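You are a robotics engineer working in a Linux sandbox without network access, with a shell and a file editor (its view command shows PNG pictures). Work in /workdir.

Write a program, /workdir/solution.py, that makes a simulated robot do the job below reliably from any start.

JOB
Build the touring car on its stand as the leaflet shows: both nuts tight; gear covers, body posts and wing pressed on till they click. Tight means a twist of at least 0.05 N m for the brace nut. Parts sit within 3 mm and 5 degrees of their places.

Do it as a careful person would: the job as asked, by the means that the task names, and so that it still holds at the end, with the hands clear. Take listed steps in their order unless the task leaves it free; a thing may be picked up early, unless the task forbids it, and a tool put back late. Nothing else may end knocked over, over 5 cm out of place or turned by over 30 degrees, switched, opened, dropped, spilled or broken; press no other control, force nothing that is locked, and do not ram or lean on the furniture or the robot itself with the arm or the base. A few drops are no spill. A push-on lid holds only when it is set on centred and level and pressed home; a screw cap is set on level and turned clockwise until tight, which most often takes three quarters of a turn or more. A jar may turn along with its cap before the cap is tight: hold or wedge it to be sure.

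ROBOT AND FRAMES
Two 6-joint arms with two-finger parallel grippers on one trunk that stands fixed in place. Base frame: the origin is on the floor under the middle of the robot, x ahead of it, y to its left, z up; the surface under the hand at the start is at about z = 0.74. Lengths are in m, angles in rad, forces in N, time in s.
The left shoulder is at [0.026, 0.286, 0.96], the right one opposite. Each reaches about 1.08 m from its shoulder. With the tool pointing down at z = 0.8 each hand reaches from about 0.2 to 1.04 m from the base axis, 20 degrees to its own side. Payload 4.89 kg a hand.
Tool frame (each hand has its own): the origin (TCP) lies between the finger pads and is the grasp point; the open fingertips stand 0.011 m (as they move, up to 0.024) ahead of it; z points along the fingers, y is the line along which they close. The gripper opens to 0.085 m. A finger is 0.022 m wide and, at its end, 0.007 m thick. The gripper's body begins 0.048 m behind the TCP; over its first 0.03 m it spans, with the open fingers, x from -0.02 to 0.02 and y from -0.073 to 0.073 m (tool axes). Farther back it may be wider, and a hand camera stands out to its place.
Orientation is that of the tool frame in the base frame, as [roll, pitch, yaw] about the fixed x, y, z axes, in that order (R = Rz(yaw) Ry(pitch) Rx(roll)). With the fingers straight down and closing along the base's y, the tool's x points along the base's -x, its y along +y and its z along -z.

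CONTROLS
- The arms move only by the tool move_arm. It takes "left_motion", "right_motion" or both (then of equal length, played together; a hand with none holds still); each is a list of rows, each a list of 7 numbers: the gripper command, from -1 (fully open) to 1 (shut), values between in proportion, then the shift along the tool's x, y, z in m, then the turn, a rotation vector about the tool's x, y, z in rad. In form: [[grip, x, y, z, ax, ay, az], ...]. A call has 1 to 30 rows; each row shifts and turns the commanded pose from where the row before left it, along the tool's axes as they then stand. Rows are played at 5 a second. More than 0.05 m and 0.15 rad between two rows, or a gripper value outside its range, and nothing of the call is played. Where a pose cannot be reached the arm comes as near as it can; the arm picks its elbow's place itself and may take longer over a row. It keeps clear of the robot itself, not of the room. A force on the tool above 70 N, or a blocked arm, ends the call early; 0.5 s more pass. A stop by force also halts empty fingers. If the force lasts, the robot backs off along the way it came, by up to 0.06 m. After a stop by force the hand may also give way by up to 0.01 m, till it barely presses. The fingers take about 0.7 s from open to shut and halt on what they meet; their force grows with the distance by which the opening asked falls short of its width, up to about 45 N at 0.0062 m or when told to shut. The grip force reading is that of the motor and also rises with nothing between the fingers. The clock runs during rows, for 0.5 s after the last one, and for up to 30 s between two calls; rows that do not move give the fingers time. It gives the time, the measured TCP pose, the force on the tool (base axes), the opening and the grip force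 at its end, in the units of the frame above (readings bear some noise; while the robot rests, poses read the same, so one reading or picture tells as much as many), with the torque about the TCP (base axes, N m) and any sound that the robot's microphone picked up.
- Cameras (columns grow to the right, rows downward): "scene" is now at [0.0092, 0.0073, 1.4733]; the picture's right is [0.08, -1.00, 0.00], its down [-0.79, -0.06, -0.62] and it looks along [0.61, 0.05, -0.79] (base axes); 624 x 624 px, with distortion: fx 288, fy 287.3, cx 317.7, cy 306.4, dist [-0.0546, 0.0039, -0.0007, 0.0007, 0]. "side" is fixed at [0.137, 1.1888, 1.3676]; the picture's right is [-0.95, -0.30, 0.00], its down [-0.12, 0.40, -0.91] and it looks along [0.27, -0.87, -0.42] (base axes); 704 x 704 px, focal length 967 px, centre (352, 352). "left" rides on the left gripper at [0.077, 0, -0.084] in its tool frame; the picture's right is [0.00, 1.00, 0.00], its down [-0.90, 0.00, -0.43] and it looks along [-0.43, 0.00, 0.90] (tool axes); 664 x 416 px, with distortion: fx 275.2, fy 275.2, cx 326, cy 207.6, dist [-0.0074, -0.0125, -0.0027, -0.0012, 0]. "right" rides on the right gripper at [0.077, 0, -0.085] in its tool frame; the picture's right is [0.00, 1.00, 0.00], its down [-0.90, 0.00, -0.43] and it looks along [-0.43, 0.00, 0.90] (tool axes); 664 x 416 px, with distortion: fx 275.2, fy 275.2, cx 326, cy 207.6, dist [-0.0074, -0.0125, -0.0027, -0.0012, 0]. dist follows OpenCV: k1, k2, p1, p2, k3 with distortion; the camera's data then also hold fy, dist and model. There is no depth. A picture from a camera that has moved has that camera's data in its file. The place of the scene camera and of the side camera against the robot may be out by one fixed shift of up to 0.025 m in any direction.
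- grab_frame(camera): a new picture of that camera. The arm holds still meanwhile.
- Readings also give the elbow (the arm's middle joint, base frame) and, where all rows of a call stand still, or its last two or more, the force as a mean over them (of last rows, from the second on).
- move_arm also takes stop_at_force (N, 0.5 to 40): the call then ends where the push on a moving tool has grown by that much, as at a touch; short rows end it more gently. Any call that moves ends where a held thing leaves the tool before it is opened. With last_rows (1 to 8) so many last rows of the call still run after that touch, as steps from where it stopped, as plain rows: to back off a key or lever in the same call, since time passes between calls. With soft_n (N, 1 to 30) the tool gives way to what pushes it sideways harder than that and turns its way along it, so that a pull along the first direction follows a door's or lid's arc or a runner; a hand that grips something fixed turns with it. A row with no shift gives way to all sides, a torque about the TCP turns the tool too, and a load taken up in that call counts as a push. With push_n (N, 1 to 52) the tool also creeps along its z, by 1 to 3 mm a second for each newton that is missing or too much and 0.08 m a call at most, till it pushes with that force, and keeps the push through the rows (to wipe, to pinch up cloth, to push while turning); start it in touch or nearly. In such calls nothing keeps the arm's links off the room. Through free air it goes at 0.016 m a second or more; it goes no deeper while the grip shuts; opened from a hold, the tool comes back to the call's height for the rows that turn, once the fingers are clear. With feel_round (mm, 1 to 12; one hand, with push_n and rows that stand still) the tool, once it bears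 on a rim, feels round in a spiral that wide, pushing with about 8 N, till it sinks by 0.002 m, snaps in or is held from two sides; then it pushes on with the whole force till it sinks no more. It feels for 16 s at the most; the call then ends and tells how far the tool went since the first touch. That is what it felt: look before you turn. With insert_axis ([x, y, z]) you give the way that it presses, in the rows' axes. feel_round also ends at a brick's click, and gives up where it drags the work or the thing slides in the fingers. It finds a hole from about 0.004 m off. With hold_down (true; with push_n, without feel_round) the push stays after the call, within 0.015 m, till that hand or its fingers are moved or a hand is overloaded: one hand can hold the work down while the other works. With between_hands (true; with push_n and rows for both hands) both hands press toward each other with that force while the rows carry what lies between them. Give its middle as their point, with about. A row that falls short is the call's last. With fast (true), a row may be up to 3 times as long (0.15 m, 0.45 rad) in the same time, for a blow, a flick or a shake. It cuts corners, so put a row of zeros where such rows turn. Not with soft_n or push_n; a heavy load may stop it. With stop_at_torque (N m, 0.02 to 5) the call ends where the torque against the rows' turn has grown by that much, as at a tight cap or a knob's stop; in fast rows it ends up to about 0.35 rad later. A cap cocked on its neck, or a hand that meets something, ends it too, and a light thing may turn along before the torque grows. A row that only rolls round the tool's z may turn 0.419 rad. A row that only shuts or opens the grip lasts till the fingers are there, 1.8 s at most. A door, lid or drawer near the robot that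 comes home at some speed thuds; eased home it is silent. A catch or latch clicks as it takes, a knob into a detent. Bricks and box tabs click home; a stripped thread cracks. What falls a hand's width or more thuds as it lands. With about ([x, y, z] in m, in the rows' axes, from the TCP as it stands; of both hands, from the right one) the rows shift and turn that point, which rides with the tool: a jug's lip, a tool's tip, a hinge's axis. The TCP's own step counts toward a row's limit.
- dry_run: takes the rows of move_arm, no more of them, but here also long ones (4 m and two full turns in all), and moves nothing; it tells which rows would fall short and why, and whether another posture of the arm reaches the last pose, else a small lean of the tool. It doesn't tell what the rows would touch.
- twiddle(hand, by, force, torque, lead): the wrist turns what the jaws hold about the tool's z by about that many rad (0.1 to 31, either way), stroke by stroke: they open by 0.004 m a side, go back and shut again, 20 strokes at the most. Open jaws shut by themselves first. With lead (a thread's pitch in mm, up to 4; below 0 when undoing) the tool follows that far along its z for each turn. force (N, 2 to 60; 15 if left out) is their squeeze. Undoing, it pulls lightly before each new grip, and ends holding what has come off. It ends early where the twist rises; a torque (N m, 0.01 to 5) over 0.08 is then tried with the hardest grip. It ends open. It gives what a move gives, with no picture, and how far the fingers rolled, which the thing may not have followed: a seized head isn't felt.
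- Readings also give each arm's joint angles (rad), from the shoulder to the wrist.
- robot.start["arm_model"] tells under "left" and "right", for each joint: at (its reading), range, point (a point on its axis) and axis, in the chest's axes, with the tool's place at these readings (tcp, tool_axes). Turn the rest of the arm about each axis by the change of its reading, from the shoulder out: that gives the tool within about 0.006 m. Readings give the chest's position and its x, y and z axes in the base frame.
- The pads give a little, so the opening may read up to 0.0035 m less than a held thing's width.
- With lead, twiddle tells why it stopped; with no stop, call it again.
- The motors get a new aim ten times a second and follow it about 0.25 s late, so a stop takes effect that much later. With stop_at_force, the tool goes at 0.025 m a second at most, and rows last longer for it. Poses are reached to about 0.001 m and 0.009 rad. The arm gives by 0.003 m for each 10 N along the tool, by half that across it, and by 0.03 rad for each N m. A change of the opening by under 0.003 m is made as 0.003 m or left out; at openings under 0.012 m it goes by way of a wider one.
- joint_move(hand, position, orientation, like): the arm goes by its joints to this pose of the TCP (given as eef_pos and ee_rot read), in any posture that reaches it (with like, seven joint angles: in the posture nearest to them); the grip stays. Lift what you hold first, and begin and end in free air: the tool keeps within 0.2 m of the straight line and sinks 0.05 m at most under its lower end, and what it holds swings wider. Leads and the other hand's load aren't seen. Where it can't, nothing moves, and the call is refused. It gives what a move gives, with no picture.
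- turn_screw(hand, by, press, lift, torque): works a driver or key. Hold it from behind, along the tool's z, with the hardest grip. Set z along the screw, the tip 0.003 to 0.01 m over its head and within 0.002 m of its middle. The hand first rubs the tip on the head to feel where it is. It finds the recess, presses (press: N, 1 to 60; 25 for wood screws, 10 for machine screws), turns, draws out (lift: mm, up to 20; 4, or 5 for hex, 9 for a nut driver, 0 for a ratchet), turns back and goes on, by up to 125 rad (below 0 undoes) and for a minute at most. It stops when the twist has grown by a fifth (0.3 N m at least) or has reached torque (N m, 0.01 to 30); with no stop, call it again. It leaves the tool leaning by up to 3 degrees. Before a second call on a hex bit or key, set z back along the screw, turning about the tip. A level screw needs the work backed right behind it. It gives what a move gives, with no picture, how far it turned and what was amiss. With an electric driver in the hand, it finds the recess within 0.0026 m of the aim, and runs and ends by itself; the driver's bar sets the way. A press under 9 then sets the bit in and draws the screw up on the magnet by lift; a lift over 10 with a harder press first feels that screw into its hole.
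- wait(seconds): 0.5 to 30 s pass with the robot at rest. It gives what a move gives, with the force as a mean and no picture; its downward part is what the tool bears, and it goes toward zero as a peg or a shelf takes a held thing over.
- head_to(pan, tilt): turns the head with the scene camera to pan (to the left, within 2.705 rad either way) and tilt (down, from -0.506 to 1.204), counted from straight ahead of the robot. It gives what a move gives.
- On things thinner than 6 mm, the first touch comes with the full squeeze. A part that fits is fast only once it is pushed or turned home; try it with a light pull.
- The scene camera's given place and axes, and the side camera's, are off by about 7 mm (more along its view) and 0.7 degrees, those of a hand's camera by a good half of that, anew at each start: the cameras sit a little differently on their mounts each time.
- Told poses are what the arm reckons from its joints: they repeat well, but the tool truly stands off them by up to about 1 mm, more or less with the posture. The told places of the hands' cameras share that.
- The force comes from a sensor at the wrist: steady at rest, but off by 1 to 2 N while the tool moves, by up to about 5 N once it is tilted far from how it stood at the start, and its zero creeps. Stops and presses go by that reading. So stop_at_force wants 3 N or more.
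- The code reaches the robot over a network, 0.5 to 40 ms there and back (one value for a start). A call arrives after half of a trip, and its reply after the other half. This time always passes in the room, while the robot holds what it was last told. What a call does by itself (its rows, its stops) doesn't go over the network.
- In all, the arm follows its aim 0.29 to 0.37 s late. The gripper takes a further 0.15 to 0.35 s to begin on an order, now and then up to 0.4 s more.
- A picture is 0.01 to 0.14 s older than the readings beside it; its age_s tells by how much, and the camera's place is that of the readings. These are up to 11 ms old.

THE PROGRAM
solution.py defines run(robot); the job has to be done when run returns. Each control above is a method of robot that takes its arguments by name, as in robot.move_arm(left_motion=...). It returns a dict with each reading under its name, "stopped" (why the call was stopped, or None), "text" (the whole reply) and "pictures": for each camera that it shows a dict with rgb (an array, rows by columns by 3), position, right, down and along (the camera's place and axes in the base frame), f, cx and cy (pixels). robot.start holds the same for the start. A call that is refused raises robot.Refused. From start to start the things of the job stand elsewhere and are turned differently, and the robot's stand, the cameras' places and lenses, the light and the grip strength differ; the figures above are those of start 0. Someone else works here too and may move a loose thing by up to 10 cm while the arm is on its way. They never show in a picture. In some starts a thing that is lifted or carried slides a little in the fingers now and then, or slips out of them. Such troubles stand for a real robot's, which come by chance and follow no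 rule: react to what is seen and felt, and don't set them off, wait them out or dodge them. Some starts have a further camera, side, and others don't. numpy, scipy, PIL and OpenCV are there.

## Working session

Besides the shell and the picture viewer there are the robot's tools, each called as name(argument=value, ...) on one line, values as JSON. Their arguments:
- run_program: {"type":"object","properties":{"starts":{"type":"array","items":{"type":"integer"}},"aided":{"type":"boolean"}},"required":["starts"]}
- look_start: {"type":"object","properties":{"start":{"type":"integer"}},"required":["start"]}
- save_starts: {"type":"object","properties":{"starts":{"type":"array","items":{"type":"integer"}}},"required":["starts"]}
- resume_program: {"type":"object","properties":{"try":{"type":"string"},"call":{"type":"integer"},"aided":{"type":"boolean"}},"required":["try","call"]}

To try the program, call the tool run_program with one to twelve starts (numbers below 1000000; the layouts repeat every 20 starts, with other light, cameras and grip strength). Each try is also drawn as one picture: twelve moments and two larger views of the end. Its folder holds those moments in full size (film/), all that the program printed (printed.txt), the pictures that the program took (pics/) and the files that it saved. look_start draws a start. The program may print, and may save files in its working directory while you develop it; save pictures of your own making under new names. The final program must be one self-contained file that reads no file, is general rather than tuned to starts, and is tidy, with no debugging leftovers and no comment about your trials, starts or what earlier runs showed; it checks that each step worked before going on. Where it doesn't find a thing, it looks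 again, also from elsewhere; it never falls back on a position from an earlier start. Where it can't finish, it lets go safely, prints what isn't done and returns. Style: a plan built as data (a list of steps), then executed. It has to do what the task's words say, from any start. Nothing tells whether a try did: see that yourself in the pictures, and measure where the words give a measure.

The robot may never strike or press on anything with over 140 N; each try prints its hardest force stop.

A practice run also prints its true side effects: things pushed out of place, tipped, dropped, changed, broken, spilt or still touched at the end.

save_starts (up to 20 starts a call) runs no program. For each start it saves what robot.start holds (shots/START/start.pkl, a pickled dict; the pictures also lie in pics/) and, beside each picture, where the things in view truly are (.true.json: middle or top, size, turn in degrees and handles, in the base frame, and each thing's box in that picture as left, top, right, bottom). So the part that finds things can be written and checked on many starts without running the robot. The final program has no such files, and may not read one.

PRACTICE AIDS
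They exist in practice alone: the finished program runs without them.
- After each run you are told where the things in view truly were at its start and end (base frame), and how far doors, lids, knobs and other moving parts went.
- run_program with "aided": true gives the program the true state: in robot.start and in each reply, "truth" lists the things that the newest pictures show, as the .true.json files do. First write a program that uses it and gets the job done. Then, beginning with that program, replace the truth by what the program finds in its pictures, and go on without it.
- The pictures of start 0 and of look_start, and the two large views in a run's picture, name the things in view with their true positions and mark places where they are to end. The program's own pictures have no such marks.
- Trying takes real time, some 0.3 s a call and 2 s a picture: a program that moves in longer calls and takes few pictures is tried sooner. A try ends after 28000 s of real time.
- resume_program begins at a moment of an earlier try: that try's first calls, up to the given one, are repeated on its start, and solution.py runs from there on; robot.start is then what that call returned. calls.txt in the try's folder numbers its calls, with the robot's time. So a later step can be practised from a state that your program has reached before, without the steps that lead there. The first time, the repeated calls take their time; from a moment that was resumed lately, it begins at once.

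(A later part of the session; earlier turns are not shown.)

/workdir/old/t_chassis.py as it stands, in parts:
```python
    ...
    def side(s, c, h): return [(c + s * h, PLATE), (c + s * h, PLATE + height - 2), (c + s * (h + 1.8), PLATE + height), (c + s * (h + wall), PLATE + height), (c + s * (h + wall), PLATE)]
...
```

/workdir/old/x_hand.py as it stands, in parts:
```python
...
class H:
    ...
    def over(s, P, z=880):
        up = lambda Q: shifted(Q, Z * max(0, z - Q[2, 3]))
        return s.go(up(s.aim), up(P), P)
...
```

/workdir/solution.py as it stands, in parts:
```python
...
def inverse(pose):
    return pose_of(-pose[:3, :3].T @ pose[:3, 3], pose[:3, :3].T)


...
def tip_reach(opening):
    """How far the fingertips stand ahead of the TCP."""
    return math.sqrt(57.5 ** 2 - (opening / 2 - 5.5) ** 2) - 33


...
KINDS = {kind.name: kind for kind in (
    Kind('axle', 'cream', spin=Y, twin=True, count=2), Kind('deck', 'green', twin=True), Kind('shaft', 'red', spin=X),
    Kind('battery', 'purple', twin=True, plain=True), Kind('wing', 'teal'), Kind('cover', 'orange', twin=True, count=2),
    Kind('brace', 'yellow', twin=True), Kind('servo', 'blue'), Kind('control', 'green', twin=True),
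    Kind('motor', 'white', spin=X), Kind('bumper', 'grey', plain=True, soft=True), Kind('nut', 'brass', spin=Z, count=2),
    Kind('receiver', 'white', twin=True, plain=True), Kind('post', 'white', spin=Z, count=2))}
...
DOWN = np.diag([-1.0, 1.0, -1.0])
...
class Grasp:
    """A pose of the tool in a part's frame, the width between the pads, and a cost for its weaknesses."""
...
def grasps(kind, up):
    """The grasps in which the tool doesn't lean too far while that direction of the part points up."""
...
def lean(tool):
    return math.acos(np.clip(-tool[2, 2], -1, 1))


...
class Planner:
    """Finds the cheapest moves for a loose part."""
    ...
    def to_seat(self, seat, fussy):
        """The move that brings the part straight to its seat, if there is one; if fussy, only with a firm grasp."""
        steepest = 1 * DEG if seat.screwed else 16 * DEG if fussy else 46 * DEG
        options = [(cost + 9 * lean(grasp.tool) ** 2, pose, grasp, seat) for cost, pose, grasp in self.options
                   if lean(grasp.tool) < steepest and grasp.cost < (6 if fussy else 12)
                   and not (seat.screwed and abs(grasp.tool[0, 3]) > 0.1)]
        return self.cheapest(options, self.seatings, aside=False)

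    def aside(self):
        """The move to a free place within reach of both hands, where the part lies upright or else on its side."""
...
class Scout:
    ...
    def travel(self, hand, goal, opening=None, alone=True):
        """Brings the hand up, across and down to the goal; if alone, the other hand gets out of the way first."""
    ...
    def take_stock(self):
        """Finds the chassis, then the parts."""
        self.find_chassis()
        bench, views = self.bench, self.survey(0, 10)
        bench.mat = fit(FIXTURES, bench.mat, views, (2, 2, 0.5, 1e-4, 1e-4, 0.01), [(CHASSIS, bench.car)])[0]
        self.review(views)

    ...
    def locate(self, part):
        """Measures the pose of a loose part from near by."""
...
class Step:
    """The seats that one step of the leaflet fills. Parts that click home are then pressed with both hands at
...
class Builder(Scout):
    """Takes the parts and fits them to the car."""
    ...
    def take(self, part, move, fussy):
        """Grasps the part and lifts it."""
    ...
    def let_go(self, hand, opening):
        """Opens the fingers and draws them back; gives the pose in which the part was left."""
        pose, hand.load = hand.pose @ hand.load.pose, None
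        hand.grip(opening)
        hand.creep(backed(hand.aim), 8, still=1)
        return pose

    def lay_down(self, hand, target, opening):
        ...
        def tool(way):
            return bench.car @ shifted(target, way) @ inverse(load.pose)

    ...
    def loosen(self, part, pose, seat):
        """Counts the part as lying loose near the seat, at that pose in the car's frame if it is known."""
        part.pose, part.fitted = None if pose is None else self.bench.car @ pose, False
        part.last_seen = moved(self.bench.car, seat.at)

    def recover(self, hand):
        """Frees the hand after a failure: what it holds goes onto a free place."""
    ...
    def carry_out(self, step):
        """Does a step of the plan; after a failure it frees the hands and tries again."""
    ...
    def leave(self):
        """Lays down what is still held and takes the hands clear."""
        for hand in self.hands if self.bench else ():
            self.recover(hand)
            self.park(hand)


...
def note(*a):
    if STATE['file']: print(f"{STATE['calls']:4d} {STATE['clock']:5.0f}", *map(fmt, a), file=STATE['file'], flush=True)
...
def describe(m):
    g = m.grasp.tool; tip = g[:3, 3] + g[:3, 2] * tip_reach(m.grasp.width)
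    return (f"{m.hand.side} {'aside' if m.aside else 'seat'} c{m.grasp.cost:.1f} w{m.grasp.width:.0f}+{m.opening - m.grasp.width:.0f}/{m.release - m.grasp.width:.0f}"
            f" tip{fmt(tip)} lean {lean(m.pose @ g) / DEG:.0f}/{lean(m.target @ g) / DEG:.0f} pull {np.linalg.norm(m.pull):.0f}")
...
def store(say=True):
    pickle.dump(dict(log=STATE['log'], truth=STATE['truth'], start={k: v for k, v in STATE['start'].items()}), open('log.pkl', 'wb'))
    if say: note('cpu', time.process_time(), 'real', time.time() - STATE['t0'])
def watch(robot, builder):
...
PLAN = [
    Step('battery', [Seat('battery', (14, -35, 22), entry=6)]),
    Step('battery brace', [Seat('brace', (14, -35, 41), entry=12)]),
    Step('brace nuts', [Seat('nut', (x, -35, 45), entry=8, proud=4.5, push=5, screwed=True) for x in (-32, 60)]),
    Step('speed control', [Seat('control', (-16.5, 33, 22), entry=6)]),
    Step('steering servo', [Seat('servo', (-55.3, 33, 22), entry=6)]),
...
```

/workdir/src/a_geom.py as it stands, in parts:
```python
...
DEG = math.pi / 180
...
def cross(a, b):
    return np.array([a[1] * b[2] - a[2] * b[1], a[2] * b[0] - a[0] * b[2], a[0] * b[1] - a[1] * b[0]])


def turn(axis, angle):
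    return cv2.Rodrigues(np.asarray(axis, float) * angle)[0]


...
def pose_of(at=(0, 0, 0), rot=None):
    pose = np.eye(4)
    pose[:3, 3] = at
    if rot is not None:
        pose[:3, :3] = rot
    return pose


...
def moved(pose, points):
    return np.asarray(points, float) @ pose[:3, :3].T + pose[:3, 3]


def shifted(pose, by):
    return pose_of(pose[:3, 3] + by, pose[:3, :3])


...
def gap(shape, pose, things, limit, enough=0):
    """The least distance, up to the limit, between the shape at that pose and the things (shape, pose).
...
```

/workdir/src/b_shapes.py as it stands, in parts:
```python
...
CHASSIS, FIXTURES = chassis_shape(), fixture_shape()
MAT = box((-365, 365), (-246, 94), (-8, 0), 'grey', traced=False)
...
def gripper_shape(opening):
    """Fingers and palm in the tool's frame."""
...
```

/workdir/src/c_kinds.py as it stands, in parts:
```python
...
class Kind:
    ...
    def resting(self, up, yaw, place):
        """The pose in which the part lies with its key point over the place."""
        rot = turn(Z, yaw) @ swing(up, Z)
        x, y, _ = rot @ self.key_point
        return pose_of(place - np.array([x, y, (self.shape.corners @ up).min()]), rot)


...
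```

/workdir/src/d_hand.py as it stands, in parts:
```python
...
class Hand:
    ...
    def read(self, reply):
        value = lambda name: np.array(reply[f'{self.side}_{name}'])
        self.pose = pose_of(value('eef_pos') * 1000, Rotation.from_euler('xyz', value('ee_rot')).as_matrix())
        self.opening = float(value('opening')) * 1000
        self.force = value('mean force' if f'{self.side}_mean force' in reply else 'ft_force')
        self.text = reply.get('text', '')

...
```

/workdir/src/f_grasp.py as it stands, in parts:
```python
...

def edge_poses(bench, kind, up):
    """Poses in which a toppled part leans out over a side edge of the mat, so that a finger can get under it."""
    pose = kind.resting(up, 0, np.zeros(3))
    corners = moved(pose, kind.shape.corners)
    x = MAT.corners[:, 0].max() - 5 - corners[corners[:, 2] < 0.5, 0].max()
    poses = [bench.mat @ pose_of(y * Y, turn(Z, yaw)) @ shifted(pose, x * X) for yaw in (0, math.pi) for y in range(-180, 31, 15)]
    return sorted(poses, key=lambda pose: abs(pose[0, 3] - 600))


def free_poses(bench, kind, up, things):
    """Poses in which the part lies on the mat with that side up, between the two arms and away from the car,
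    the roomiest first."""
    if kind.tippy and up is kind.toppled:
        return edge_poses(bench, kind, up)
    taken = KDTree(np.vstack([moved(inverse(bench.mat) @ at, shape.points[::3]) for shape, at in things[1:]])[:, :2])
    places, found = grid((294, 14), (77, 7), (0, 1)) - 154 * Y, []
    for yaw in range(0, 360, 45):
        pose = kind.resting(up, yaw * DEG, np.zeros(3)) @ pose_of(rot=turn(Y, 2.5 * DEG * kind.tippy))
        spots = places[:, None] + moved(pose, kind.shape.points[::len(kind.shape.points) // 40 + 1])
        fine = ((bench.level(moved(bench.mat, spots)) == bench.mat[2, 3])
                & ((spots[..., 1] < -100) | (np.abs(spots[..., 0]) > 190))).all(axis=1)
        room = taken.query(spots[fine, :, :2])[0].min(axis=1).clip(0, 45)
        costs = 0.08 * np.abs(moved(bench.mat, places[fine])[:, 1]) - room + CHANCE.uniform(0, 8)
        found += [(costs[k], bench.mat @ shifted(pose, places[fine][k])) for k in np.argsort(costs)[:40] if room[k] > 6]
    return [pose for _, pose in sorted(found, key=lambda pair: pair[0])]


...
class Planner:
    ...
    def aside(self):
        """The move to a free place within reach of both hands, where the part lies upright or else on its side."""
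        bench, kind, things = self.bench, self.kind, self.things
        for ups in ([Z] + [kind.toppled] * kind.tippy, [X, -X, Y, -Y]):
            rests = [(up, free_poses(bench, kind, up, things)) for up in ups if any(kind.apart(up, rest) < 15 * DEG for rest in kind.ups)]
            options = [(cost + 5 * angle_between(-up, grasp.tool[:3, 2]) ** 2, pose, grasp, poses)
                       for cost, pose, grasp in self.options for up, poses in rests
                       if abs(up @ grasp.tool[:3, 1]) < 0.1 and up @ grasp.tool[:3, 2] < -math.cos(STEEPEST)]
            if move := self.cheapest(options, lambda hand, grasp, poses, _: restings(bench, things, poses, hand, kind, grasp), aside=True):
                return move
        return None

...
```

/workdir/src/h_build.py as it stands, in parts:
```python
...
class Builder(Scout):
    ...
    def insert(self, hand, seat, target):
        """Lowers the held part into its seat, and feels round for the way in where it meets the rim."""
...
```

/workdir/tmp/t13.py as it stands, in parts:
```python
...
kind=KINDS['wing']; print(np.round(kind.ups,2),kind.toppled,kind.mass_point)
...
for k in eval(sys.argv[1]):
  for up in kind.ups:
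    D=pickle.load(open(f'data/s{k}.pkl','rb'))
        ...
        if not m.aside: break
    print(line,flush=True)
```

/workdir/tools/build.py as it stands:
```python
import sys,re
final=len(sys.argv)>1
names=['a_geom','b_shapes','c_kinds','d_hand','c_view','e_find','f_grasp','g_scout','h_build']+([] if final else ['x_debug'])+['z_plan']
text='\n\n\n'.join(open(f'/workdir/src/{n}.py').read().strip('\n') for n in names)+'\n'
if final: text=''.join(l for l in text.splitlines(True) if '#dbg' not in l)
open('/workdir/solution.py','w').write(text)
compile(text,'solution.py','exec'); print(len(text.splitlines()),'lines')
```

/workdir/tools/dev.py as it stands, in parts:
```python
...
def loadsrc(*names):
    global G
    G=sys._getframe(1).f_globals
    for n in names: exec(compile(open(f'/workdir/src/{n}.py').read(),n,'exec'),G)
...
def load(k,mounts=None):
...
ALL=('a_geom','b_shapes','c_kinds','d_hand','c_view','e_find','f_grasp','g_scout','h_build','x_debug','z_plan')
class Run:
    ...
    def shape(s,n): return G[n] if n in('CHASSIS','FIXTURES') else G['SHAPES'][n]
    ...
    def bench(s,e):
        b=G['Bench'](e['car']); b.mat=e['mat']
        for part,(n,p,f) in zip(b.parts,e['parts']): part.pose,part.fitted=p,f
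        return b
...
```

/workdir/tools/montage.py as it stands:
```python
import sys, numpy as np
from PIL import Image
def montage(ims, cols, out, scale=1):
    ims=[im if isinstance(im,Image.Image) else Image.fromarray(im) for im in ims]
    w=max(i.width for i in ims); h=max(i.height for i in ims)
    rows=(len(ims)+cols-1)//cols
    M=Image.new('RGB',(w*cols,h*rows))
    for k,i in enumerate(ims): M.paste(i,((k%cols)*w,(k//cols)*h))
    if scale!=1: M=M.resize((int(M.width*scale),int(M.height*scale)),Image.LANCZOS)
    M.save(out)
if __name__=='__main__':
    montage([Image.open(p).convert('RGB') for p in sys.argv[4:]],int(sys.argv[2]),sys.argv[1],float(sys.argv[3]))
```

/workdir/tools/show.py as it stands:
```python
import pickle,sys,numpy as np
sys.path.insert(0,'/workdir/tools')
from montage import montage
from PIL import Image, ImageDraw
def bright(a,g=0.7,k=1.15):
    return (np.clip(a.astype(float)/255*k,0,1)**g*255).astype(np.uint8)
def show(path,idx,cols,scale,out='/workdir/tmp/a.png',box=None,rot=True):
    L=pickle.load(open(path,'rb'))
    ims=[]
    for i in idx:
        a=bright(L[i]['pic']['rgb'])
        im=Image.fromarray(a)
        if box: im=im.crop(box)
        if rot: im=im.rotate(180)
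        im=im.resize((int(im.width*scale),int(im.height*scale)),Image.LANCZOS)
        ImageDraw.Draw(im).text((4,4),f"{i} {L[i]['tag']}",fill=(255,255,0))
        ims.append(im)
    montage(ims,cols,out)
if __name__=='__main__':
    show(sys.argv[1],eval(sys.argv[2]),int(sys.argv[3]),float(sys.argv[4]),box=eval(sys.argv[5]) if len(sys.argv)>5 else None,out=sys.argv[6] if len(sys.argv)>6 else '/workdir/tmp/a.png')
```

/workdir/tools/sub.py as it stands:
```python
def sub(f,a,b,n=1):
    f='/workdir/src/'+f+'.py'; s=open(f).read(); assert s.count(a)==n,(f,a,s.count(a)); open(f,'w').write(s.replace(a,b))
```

```bash
cd /workdir && cat > tmp/e3.py <<'E'
import sys; sys.path.insert(0,'tools')
from sub import sub
sub('f_grasp', '''"""Poses in which a toppled part leans out over a side edge of the mat, so that a finger can get under it."""
    pose = kind.resting(up, 0, np.zeros(3))
    corners = moved(pose, kind.shape.corners)
    x = MAT.corners[:, 0].max() - 5 - corners[corners[:, 2] < 0.5, 0].max()
    poses = [bench.mat @ pose_of(y * Y, turn(Z, yaw)) @ shifted(pose, x * X) for yaw in (0, math.pi) for y in range(-180, 31, 15)]
    return sorted(poses, key=lambda pose: abs(pose[0, 3] - 600))
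''', '''"""Poses in which a toppled part leans out over the mat's edge behind the car, so that a finger can get under it."""
    pose = kind.resting(kind.toppled, 0, np.zeros(3))
    corners = moved(pose, kind.shape.corners)
    x = MAT.corners[:, 0].max() - 5 - corners[corners[:, 2] < 0.5, 0].max()
    return [bench.mat @ shifted(pose, (x, y, 0)) for y in range(-130, 41, 10)]
''')
sub('f_grasp', "def edge_poses(bench, kind, up):", "def edge_poses(bench, kind):")
sub('f_grasp', '''    the roomiest first."""
    if kind.tippy and up is kind.toppled:
        return edge_poses(bench, kind, up)
''', '''    the roomiest first. A tippy part is stood on its rear edge, from which it settles without rocking over."""
    if kind.tippy and up is kind.toppled:
        return edge_poses(bench, kind)
    up = turn(Y, -2.5 * DEG) @ up if kind.tippy and up is Z else up
''')
sub('f_grasp', " @ pose_of(rot=turn(Y, 2.5 * DEG * kind.tippy))", "")
sub('f_grasp', "for ups in ([Z] + [kind.toppled] * kind.tippy, [X, -X, Y, -Y]):", "for ups in [[Z, kind.toppled], [-X], [-Z], [X, Y, -Y]] if kind.tippy else [[Z], [X, -X, Y, -Y]]:")
sub('f_grasp', "where the part lies upright or else on its side.", "where the part lies upright, or else so that\n        it can be turned upright from there.")
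s=open('tmp/t13.py').read()
s=s.replace("  for up in kind.ups:","  for up in [kind.ups[i] for i in eval(sys.argv[2])]:").replace("    print(line,flush=True)","    print(line if len(sys.argv)>3 else (k,np.round(up,1).tolist(),n+1,'ok' if m and not m.aside else 'FAIL '+line),flush=True)")
open('tmp/t13.py','w').write(s)
E
python tmp/e3.py; OMP_NUM_THREADS=1 python tmp/t13.py "[0,1,3,4,5,6,7]" "[1,4,5,8,8]" > tmp/o1.txt & OMP_NUM_THREADS=1 python tmp/t13.py "[8,9,10,11,15,19]" "[1,4,5,8,8]" > tmp/o2.txt; wait; cat tmp/o1.txt tmp/o2.txt | grep -v "^ *\[" | cut -c1-900
```

```text
(0, [-1.0, -0.0, -0.0], 2, 'ok')
(0, [0.2, -0.0, -1.0], 3, 'ok')
(0, [1.0, -0.0, 0.0], 5, 'ok')
(0, [-0.8, 0.0, 0.7], 2, 'ok')
(0, [-0.8, 0.0, 0.7], 2, 'ok')
(1, [-1.0, -0.0, -0.0], 2, 'ok')
(1, [0.2, -0.0, -1.0], 3, 'ok')
(1, [1.0, -0.0, 0.0], 4, 'ok')
(1, [-0.8, 0.0, 0.7], 2, 'ok')
(1, [-0.8, 0.0, 0.7], 2, 'ok')
(3, [-1.0, -0.0, -0.0], 2, 'ok')
(3, [0.2, -0.0, -1.0], 3, 'ok')
(3, [1.0, -0.0, 0.0], 4, 'ok')
(3, [-0.8, 0.0, 0.7], 2, 'ok')
(3, [-0.8, 0.0, 0.7], 2, 'ok')
(4, [-1.0, -0.0, -0.0], 2, 'ok')
(4, [0.2, -0.0, -1.0], 3, 'ok')
(4, [1.0, -0.0, 0.0], 4, 'ok')
(4, [-0.8, 0.0, 0.7], 2, 'ok')
(4, [-0.8, 0.0, 0.7], 2, 'ok')
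(5, [-1.0, -0.0, -0.0], 2, 'ok')
(5, [0.2, -0.0, -1.0], 3, 'ok')
(5, [1.0, -0.0, 0.0], 4, 'ok')
(5, [-0.8, 0.0, 0.7], 2, 'ok')
(5, [-0.8, 0.0, 0.7], 2, 'ok')
(6, [-1.0, -0.0, -0.0], 2, 'ok')
(6, [0.2, -0.0, -1.0], 3, 'ok')
(6, [1.0, -0.0, 0.0], 4, 'ok')
(6, [-0.8, 0.0, 0.7], 2, 'ok')
(6, [-0.8, 0.0, 0.7], 2, 'ok')
(7, [-1.0, -0.0, -0.0], 2, 'ok')
(7, [0.2, -0.0, -1.0], 3, 'ok')
(7, [1.0, -0.0, 0.0], 4, 'ok')
(7, [-0.8, 0.0, 0.7], 2, 'ok')
(7, [-0.8, 0.0, 0.7], 2, 'ok')
(8, [-1.0, -0.0, -0.0], 2, 'ok')
(8, [0.2, -0.0, -1.0], 3, 'ok')
(8, [1.0, -0.0, 0.0], 5, 'ok')
(8, [-0.8, 0.0, 0.7], 2, 'ok')
(8, [-0.8, 0.0, 0.7], 2, 'ok')
(9, [-1.0, -0.0, -0.0], 2, 'ok')
(9, [0.2, -0.0, -1.0], 3, 'ok')
(9, [1.0, -0.0, 0.0], 5, 'ok')
(9, [-0.8, 0.0, 0.7], 2, 'ok')
(9, [-0.8, 0.0, 0.7], 2, 'ok')
(10, [-1.0, -0.0, -0.0], 2, 'ok')
(10, [0.2, -0.0, -1.0], 3, 'ok')
(10, [1.0, -0.0, 0.0], 4, 'ok')
(10, [-0.8, 0.0, 0.7], 2, 'ok')
(10, [-0.8, 0.0, 0.7], 2, 'ok')
(11, [-1.0, -0.0, -0.0], 2, 'ok')
(11, [0.2, -0.0, -1.0], 3, 'ok')
(11, [1.0, -0.0, 0.0], 4, 'ok')
(11, [-0.8, 0.0, 0.7], 2, 'ok')
(11, [-0.8, 0.0, 0.7], 2, 'ok')
(15, [-1.0, -0.0, -0.0], 2, 'ok')
(15, [0.2, -0.0, -1.0], 3, 'ok')
(15, [1.0, -0.0, 0.0], 4, 'ok')
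(15, [-0.8, 0.0, 0.7], 2, 'ok')
(15, [-0.8, 0.0, 0.7], 2, 'ok')
(19, [-1.0, -0.0, -0.0], 2, 'ok')
(19, [0.2, -0.0, -1.0], 3, 'ok')
(19, [1.0, -0.0, 0.0], 4, 'ok')
(19, [-0.8, 0.0, 0.7], 2, 'ok')
(19, [-0.8, 0.0, 0.7], 2, 'ok')
```

```bash
cd /workdir && cat > tmp/exp2.py <<'E'


def run(robot):
    builder = Builder(robot); watch(robot, builder)
    try:
        builder.take_stock()
        experiment(builder)
    except Trouble as e:
        note('trouble', e)
    finally:
        store()
    builder.leave()


def experiment(builder):
    bench = builder.bench
    seats = {s.name: s for st in PLAN for s in st.seats}
    wing = [p for p in bench.parts if p.kind.name == 'wing'][0]
    part = [p for p in bench.parts if p.kind.name == 'bumper'][0]
    first = int(bench.car[0, 3] * 100) % 4
    variants = [(8, 7), (3.5, 7), (3.5, 4), (17, 4)]
    seat = seats['bumper']
    for n in range(4):
        squeeze, tip = variants[(first + n) % 4]
        hand = None
        try:
            for _ in range(3):
                builder.locate(part)
                P = Planner(bench, builder.hands, part)
                on_car = part.pose[2, 3] > bench.mat[2, 3] + 15
                P2 = copy.copy(P)
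                P2.options = [o for o in P.options if lean(o[2].tool) < 0.01 and abs(abs(o[2].tool[1, 3]) - 30) < 1 and abs(o[2].tool[2, 3] - tip_reach(25) - tip) < 0.6]
                move = not on_car and P2.to_seat(seat, False)
                if move: break
                move = P.aside(); note('  move', describe(move)); builder.take(part, move, False); builder.lay_down(move.hand, move.target, move.release)
            else:
                continue
            hand = move.hand
            grip = hand.grip
            hand.grip = lambda o: grip(25 - squeeze if o == 17 else o)
            note('VARIANT', squeeze, tip, describe(move))
            builder.take(part, move, False)
            builder.insert(hand, seat, move.target)
            builder.loosen(part, move.target, seat)
            builder.let_go(hand, move.release)
            r = hand.robot.grab_frame(camera=hand.side)
            for t in r['truth']:
                if 'bumper' in t['name']: note('   RESULT', squeeze, tip, np.array(t['centre']) * 1000 - moved(bench.car @ move.target, part.kind.shape.middle), t['tilt'], t['yaw'])
        except Trouble as e:
            note('trouble', e)
            for h in builder.hands: h.__dict__.pop('grip', None); builder.recover(h)
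        for h in builder.hands: h.__dict__.pop('grip', None)
    # wing: drop it from a height
    builder.locate(wing)
    move = Planner(bench, builder.hands, wing).aside(); note('  move', describe(move)); builder.take(wing, move, False)
    hand = move.hand
    tilt = (20, 20, -20, 30)[first]
    target = shifted(move.target, 16 * Z) @ pose_of(rot=turn(Y, tilt * DEG))
    builder.travel(hand, target @ inverse(hand.load.pose))
    builder.let_go(hand, move.release); wing.pose = move.target
    note('TOPPLED', tilt)
    builder.carry_out(Step('wing', [seats['wing']]))
    note('WING DONE')
E
python tools/build.py && cat tmp/exp2.py >> solution.py && python -c "import ast;ast.parse(open('solution.py').read())" && (OMP_NUM_THREADS=1 python tmp/t12.py "[0,1,2,3,4,5,6,7,8,9]" > tmp/o1.txt 2>&1 & OMP_NUM_THREADS=1 python tmp/t12.py "range(10,20)" > tmp/o2.txt 2>&1; wait; cat tmp/o1.txt tmp/o2.txt | cut -c1-120)
```

```text
2119 lines
0:
    nut left aside c5.7 w16+12/10 tip[1.6 0.0 6.9] lean 60/30 pull 0 2.2s drop 0.0
    receiver left seat c3.1 w26+4/8 tip[-3.8 0.0 12.5] lean 15/15 pull 0 1.4s
    bumper left seat c5.0 w25+12/8 tip[-1.5 30.0 9.0] lean 0/0 pull 0 0.7s 18s
1:
    nut left aside c3.0 w16+12/10 tip[-2.0 0.0 4.0] lean 0/0 pull 0 0.4s drop 0.0
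    receiver right seat c1.9 w26+12/8 tip[2.0 0.0 9.0] lean 0/0 pull 4 0.4s
    bumper left seat c5.0 w25+12/8 tip[-1.5 30.0 9.0] lean 0/0 pull 0 0.9s 12s
2:
    nut left aside c4.5 w16+12/10 tip[-3.4 0.0 10.6] lean 30/60 pull 0 2.5s drop 0.0
    motor left aside c1.3 w28+12/10 tip[1.5 0.0 -8.0] lean 0/0 pull 0 3.4s drop 0.0
    motor left seat c3.7 w54+12/8 tip[5.0 2.0 1.0] lean 0/0 pull 0 4.4s
    bumper left seat c5.0 w25+12/8 tip[-1.5 30.0 9.0] lean 0/0 pull 0 0.7s 25s
3:
    motor right seat c5.5 w54+12/8 tip[5.0 2.9 4.5] lean 15/15 pull 0 2.8s
    shaft right seat c4.6 w6+12/4 tip[-8.9 0.0 -3.3] lean 15/15 pull 0 2.9s
    bumper left seat c5.0 w25+12/8 tip[-1.5 30.0 9.0] lean 7/0 pull 0 0.5s 17s
4:
    bumper left seat c5.0 w25+12/8 tip[-1.5 30.0 9.0] lean 0/0 pull 0 1.0s 14s
5:
    bumper left seat c5.0 w25+12/8 tip[-1.5 30.0 9.0] lean 0/0 pull 0 0.9s 15s
6:
    receiver left aside c1.3 w20+12/10 tip[0.0 0.0 7.0] lean 0/0 pull 0 3.0s drop 0.0
    bumper left seat c5.0 w25+12/8 tip[-1.5 30.0 9.0] lean 0/0 pull 0 0.9s 18s
7:
    brace right seat c3.1 w8+12/8 tip[-9.5 0.0 8.1] lean 15/15 pull 0 0.8s
    bumper left seat c5.0 w25+12/8 tip[-1.5 -30.0 9.0] lean 0/0 pull 0 0.9s 17s
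8:
    bumper left seat c5.0 w25+12/8 tip[-1.5 30.0 9.0] lean 0/0 pull 0 0.6s 14s
9:
    nut left aside c2.5 w16+12/10 tip[2.0 0.0 1.0] lean 0/0 pull 0 0.3s drop 0.0
    nut right aside c4.0 w16+12/10 tip[-0.6 0.0 7.0] lean 27/30 pull 0 0.3s drop 0.0
    control right seat c1.4 w26+12/8 tip[1.2 0.0 11.8] lean 15/15 pull 0 3.6s
    shaft right seat c4.6 w6+12/4 tip[-8.9 0.0 -3.3] lean 15/15 pull 0 2.6s
    deck right seat c1.4 w10+12/8 tip[1.0 0.0 6.5] lean 15/15 pull 0 0.7s
    bumper left seat c5.0 w25+12/8 tip[-1.5 30.0 9.0] lean 0/0 pull 0 0.6s 18s
10:
    bumper left seat c5.0 w25+12/8 tip[-1.5 30.0 9.0] lean 0/0 pull 0 0.8s 13s
11:
    bumper left seat c5.0 w25+12/8 tip[-1.5 30.0 9.0] lean 0/0 pull 0 0.6s 13s
12:
    bumper left aside c3.1 w25+7/10 tip[-1.5 -22.3 6.2] lean 15/15 pull 0 0.4s drop 0.0
    bumper left seat c5.0 w25+12/8 tip[-1.5 30.0 9.0] lean 0/0 pull 0 1.0s 19s
13:
    nut left aside c7.8 w16+12/10 tip[4.1 0.0 1.1] lean 60/30 pull 0 12.9s drop 2.6
    nut left aside c4.5 w16+12/10 tip[-3.4 0.0 10.6] lean 30/60 pull 0 3.8s drop 0.0
    receiver left aside c2.2 w20+12/10 tip[0.0 -8.0 4.0] lean 0/0 pull 4 1.8s drop 0.0
    bumper left seat c5.0 w25+12/8 tip[-1.5 30.0 9.0] lean 0/0 pull 0 0.7s 33s
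14:
    brace right seat c2.0 w8+12/8 tip[1.1 0.0 7.7] lean 10/15 pull 0 0.6s
    receiver right seat c1.8 w26+7/8 tip[-1.4 0.0 11.1] lean 15/15 pull 0 1.6s
    bumper left seat c5.0 w25+12/8 tip[-1.5 30.0 9.0] lean 0/0 pull 0 0.9s 13s
15:
    receiver left aside c2.2 w20+12/10 tip[0.0 -8.0 4.0] lean 0/0 pull 4 1.4s drop 0.0
    bumper left seat c5.0 w25+12/8 tip[-1.5 30.0 9.0] lean 0/0 pull 0 0.8s 16s
16:
    bumper left seat c5.0 w25+12/8 tip[-1.5 30.0 9.0] lean 0/0 pull 0 1.1s 14s
17:
    battery left seat c2.1 w30+7/8 tip[9.8 0.0 12.7] lean 15/15 pull 0 2.1s
    receiver left seat c1.9 w26+7/8 tip[0.5 0.0 11.6] lean 15/15 pull 0 3.5s
    bumper left aside c3.1 w25+12/10 tip[-1.5 -22.0 4.0] lean 0/0 pull 0 0.8s drop 0.0
    bumper left seat c5.0 w25+12/8 tip[-1.5 30.0 9.0] lean 0/0 pull 0 0.8s 22s
18:
    nut left aside c3.3 w16+12/10 tip[4.9 0.0 5.3] lean 20/15 pull 0 0.4s drop 0.0
    receiver right aside c1.3 w20+12/10 tip[0.0 0.0 7.0] lean 0/0 pull 0 3.1s drop 0.0
    post left aside c5.4 w13+12/10 tip[0.4 0.0 10.0] lean 30/60 pull 0 1.2s drop 0.5
    bumper left seat c5.0 w25+12/8 tip[-1.5 30.0 9.0] lean 0/0 pull 0 0.6s 23s
19:
    nut left aside c3.1 w16+12/10 tip[-4.0 0.0 1.0] lean 0/0 pull 0 0.4s drop 0.0
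    receiver left aside c1.5 w20+12/10 tip[0.0 2.0 4.0] lean 0/0 pull 0 2.1s drop 0.0
    bumper left seat c5.0 w25+12/8 tip[-1.5 30.0 9.0] lean 0/0 pull 0 0.6s 17s
```

```bash
cd /workdir && python - <<'E'
import sys; sys.path.insert(0,'tools')
from sub import sub
sub('f_grasp', "STEEPEST = 61", "STEEPEST = 56")
E
cat > tmp/b6.py <<'E'
import sys; sys.path.insert(0,'/workdir/tools')
from dev import *
loadsrc(*ALL)
seats=[s for st in PLAN for s in st.seats]
things=[(CHASSIS,np.eye(4))]+[(s.kind.shape,pose_of(s.at)) for s in seats[:-1]]
seat=seats[-1]
for ln in (0,5,10,15,20):
  for z in (9,7,5,3):
    row=[]
    for y in (20,22,24,26,28,30,32,34):
        along = np.array([0, -math.sin(ln * DEG), -math.cos(ln * DEG)])
        frame = np.c_[cross(X, along), X, along]
        tool = pose_of(np.array([-1.5, y, z]) - along * tip_reach(25), frame)
        row.append(min(gap(gripper_shape(w),shifted(pose_of(seat.at),way)@tool,things,6,enough=-5) for way in [np.zeros(3),*seat.way] for w in (19,29)))
    print(ln,z,np.round(row,1))
E
python tmp/b6.py
```

```text
0 9 [-7.2 -6.  -4.  -2.   0.   2.   3.   3.2]
0 7 [-8.  -6.  -4.  -2.   0.   1.   1.2  3. ]
0 5 [-8.  -6.  -4.  -2.  -0.9 -0.7  1.   3. ]
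0 3 [-8.  -6.  -4.  -2.8 -2.7 -1.   1.   2.7]
5 9 [-5.6 -4.6 -2.6 -0.7  1.3  2.4  2.7  1.9]
5 7 [-5.6 -4.5 -2.5 -0.6  0.6  2.5  2.5  0.5]
5 5 [-5.7 -4.3 -2.3 -1.2  0.6  2.2  2.3  0.3]
5 3 [-5.7 -4.1 -2.4 -1.2  0.4  2.2  2.1  0.2]
10 9 [-5.  -3.3 -1.3  0.6  1.9  1.1 -0.4 -1.8]
10 7 [-4.9 -2.9 -1.  -0.1  1.1  0.8 -1.1 -2.9]
10 5 [-4.6 -2.6 -1.5 -0.6  1.2  0.5 -1.3 -3.1]
10 3 [-4.2 -2.6 -2.1 -0.6  1.1  0.2 -1.7 -3.6]
15 9 [-3.9 -2.  -0.1  1.4 -0.5 -2.2 -4.  -5.1]
15 7 [-3.4 -1.5  0.1  0.4 -1.  -2.5 -4.4 -6. ]
15 5 [-2.9 -1.5 -1.1 -0.1 -1.4 -3.2 -5.1 -6.4]
15 3 [-2.6 -2.3 -1.4 -0.1 -1.9 -3.7 -5.1 -6.3]
20 9 [-2.6 -0.7 -0.5 -2.3 -3.7 -5.4 -6.9 -7.7]
20 7 [-1.9 -0.  -1.2 -2.7 -4.3 -5.9 -6.8 -7.9]
20 5 [-1.6 -1.3 -1.7 -3.4 -5.1 -5.9 -7.  -7.3]
20 3 [-2.5 -2.  -2.4 -4.2 -5.6 -7.1 -7.8 -8.6]
```

```bash
cd /workdir && python - <<'E'
s=open('tmp/exp2.py').read()
s=s.replace("variants = [(8, 7), (3.5, 7), (3.5, 4), (17, 4)]","variants = [(8, 9), (8, 4), (3.5, 4), (17, 4)]")
a=s.index("                P2.options ="); b=s.index("                move = not on_car")
s=s[:a]+"                P2.options = [(3, part.pose, Grasp(pose_of((-1.5, sy * (30 if tip == 9 else 33.5), tip + tip_reach(25)), DOWN @ turn(Z, math.pi / 2)), 25, 3)) for sy in (1, -1)]\n"+s[b:]
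open('tmp/exp2.py','w').write(s)
E
python tools/build.py && cat tmp/exp2.py >> solution.py && python - <<'E'
import sys; sys.path.insert(0,'/workdir/tools')
from dev import *
loadsrc(*ALL)
print(pose_of((-1.5, 30, 9 + tip_reach(25)), DOWN @ turn(Z, math.pi / 2)).round(2))
print([g.tool.round(2) for g in grasps(KINDS['bumper'],Z) if lean(g.tool)<.01 and abs(g.tool[1,3]-30)<1][4])
E
```

```text
2119 lines
[[-0.    1.    0.   -1.5 ]
 [ 1.    0.    0.   30.  ]
 [ 0.    0.   -1.   33.07]
 [ 0.    0.    0.    1.  ]]
[[-0.    1.    0.   -1.5 ]
 [ 1.    0.    0.   30.  ]
 [ 0.    0.   -1.   33.07]
 [ 0.    0.    0.    1.  ]]
```

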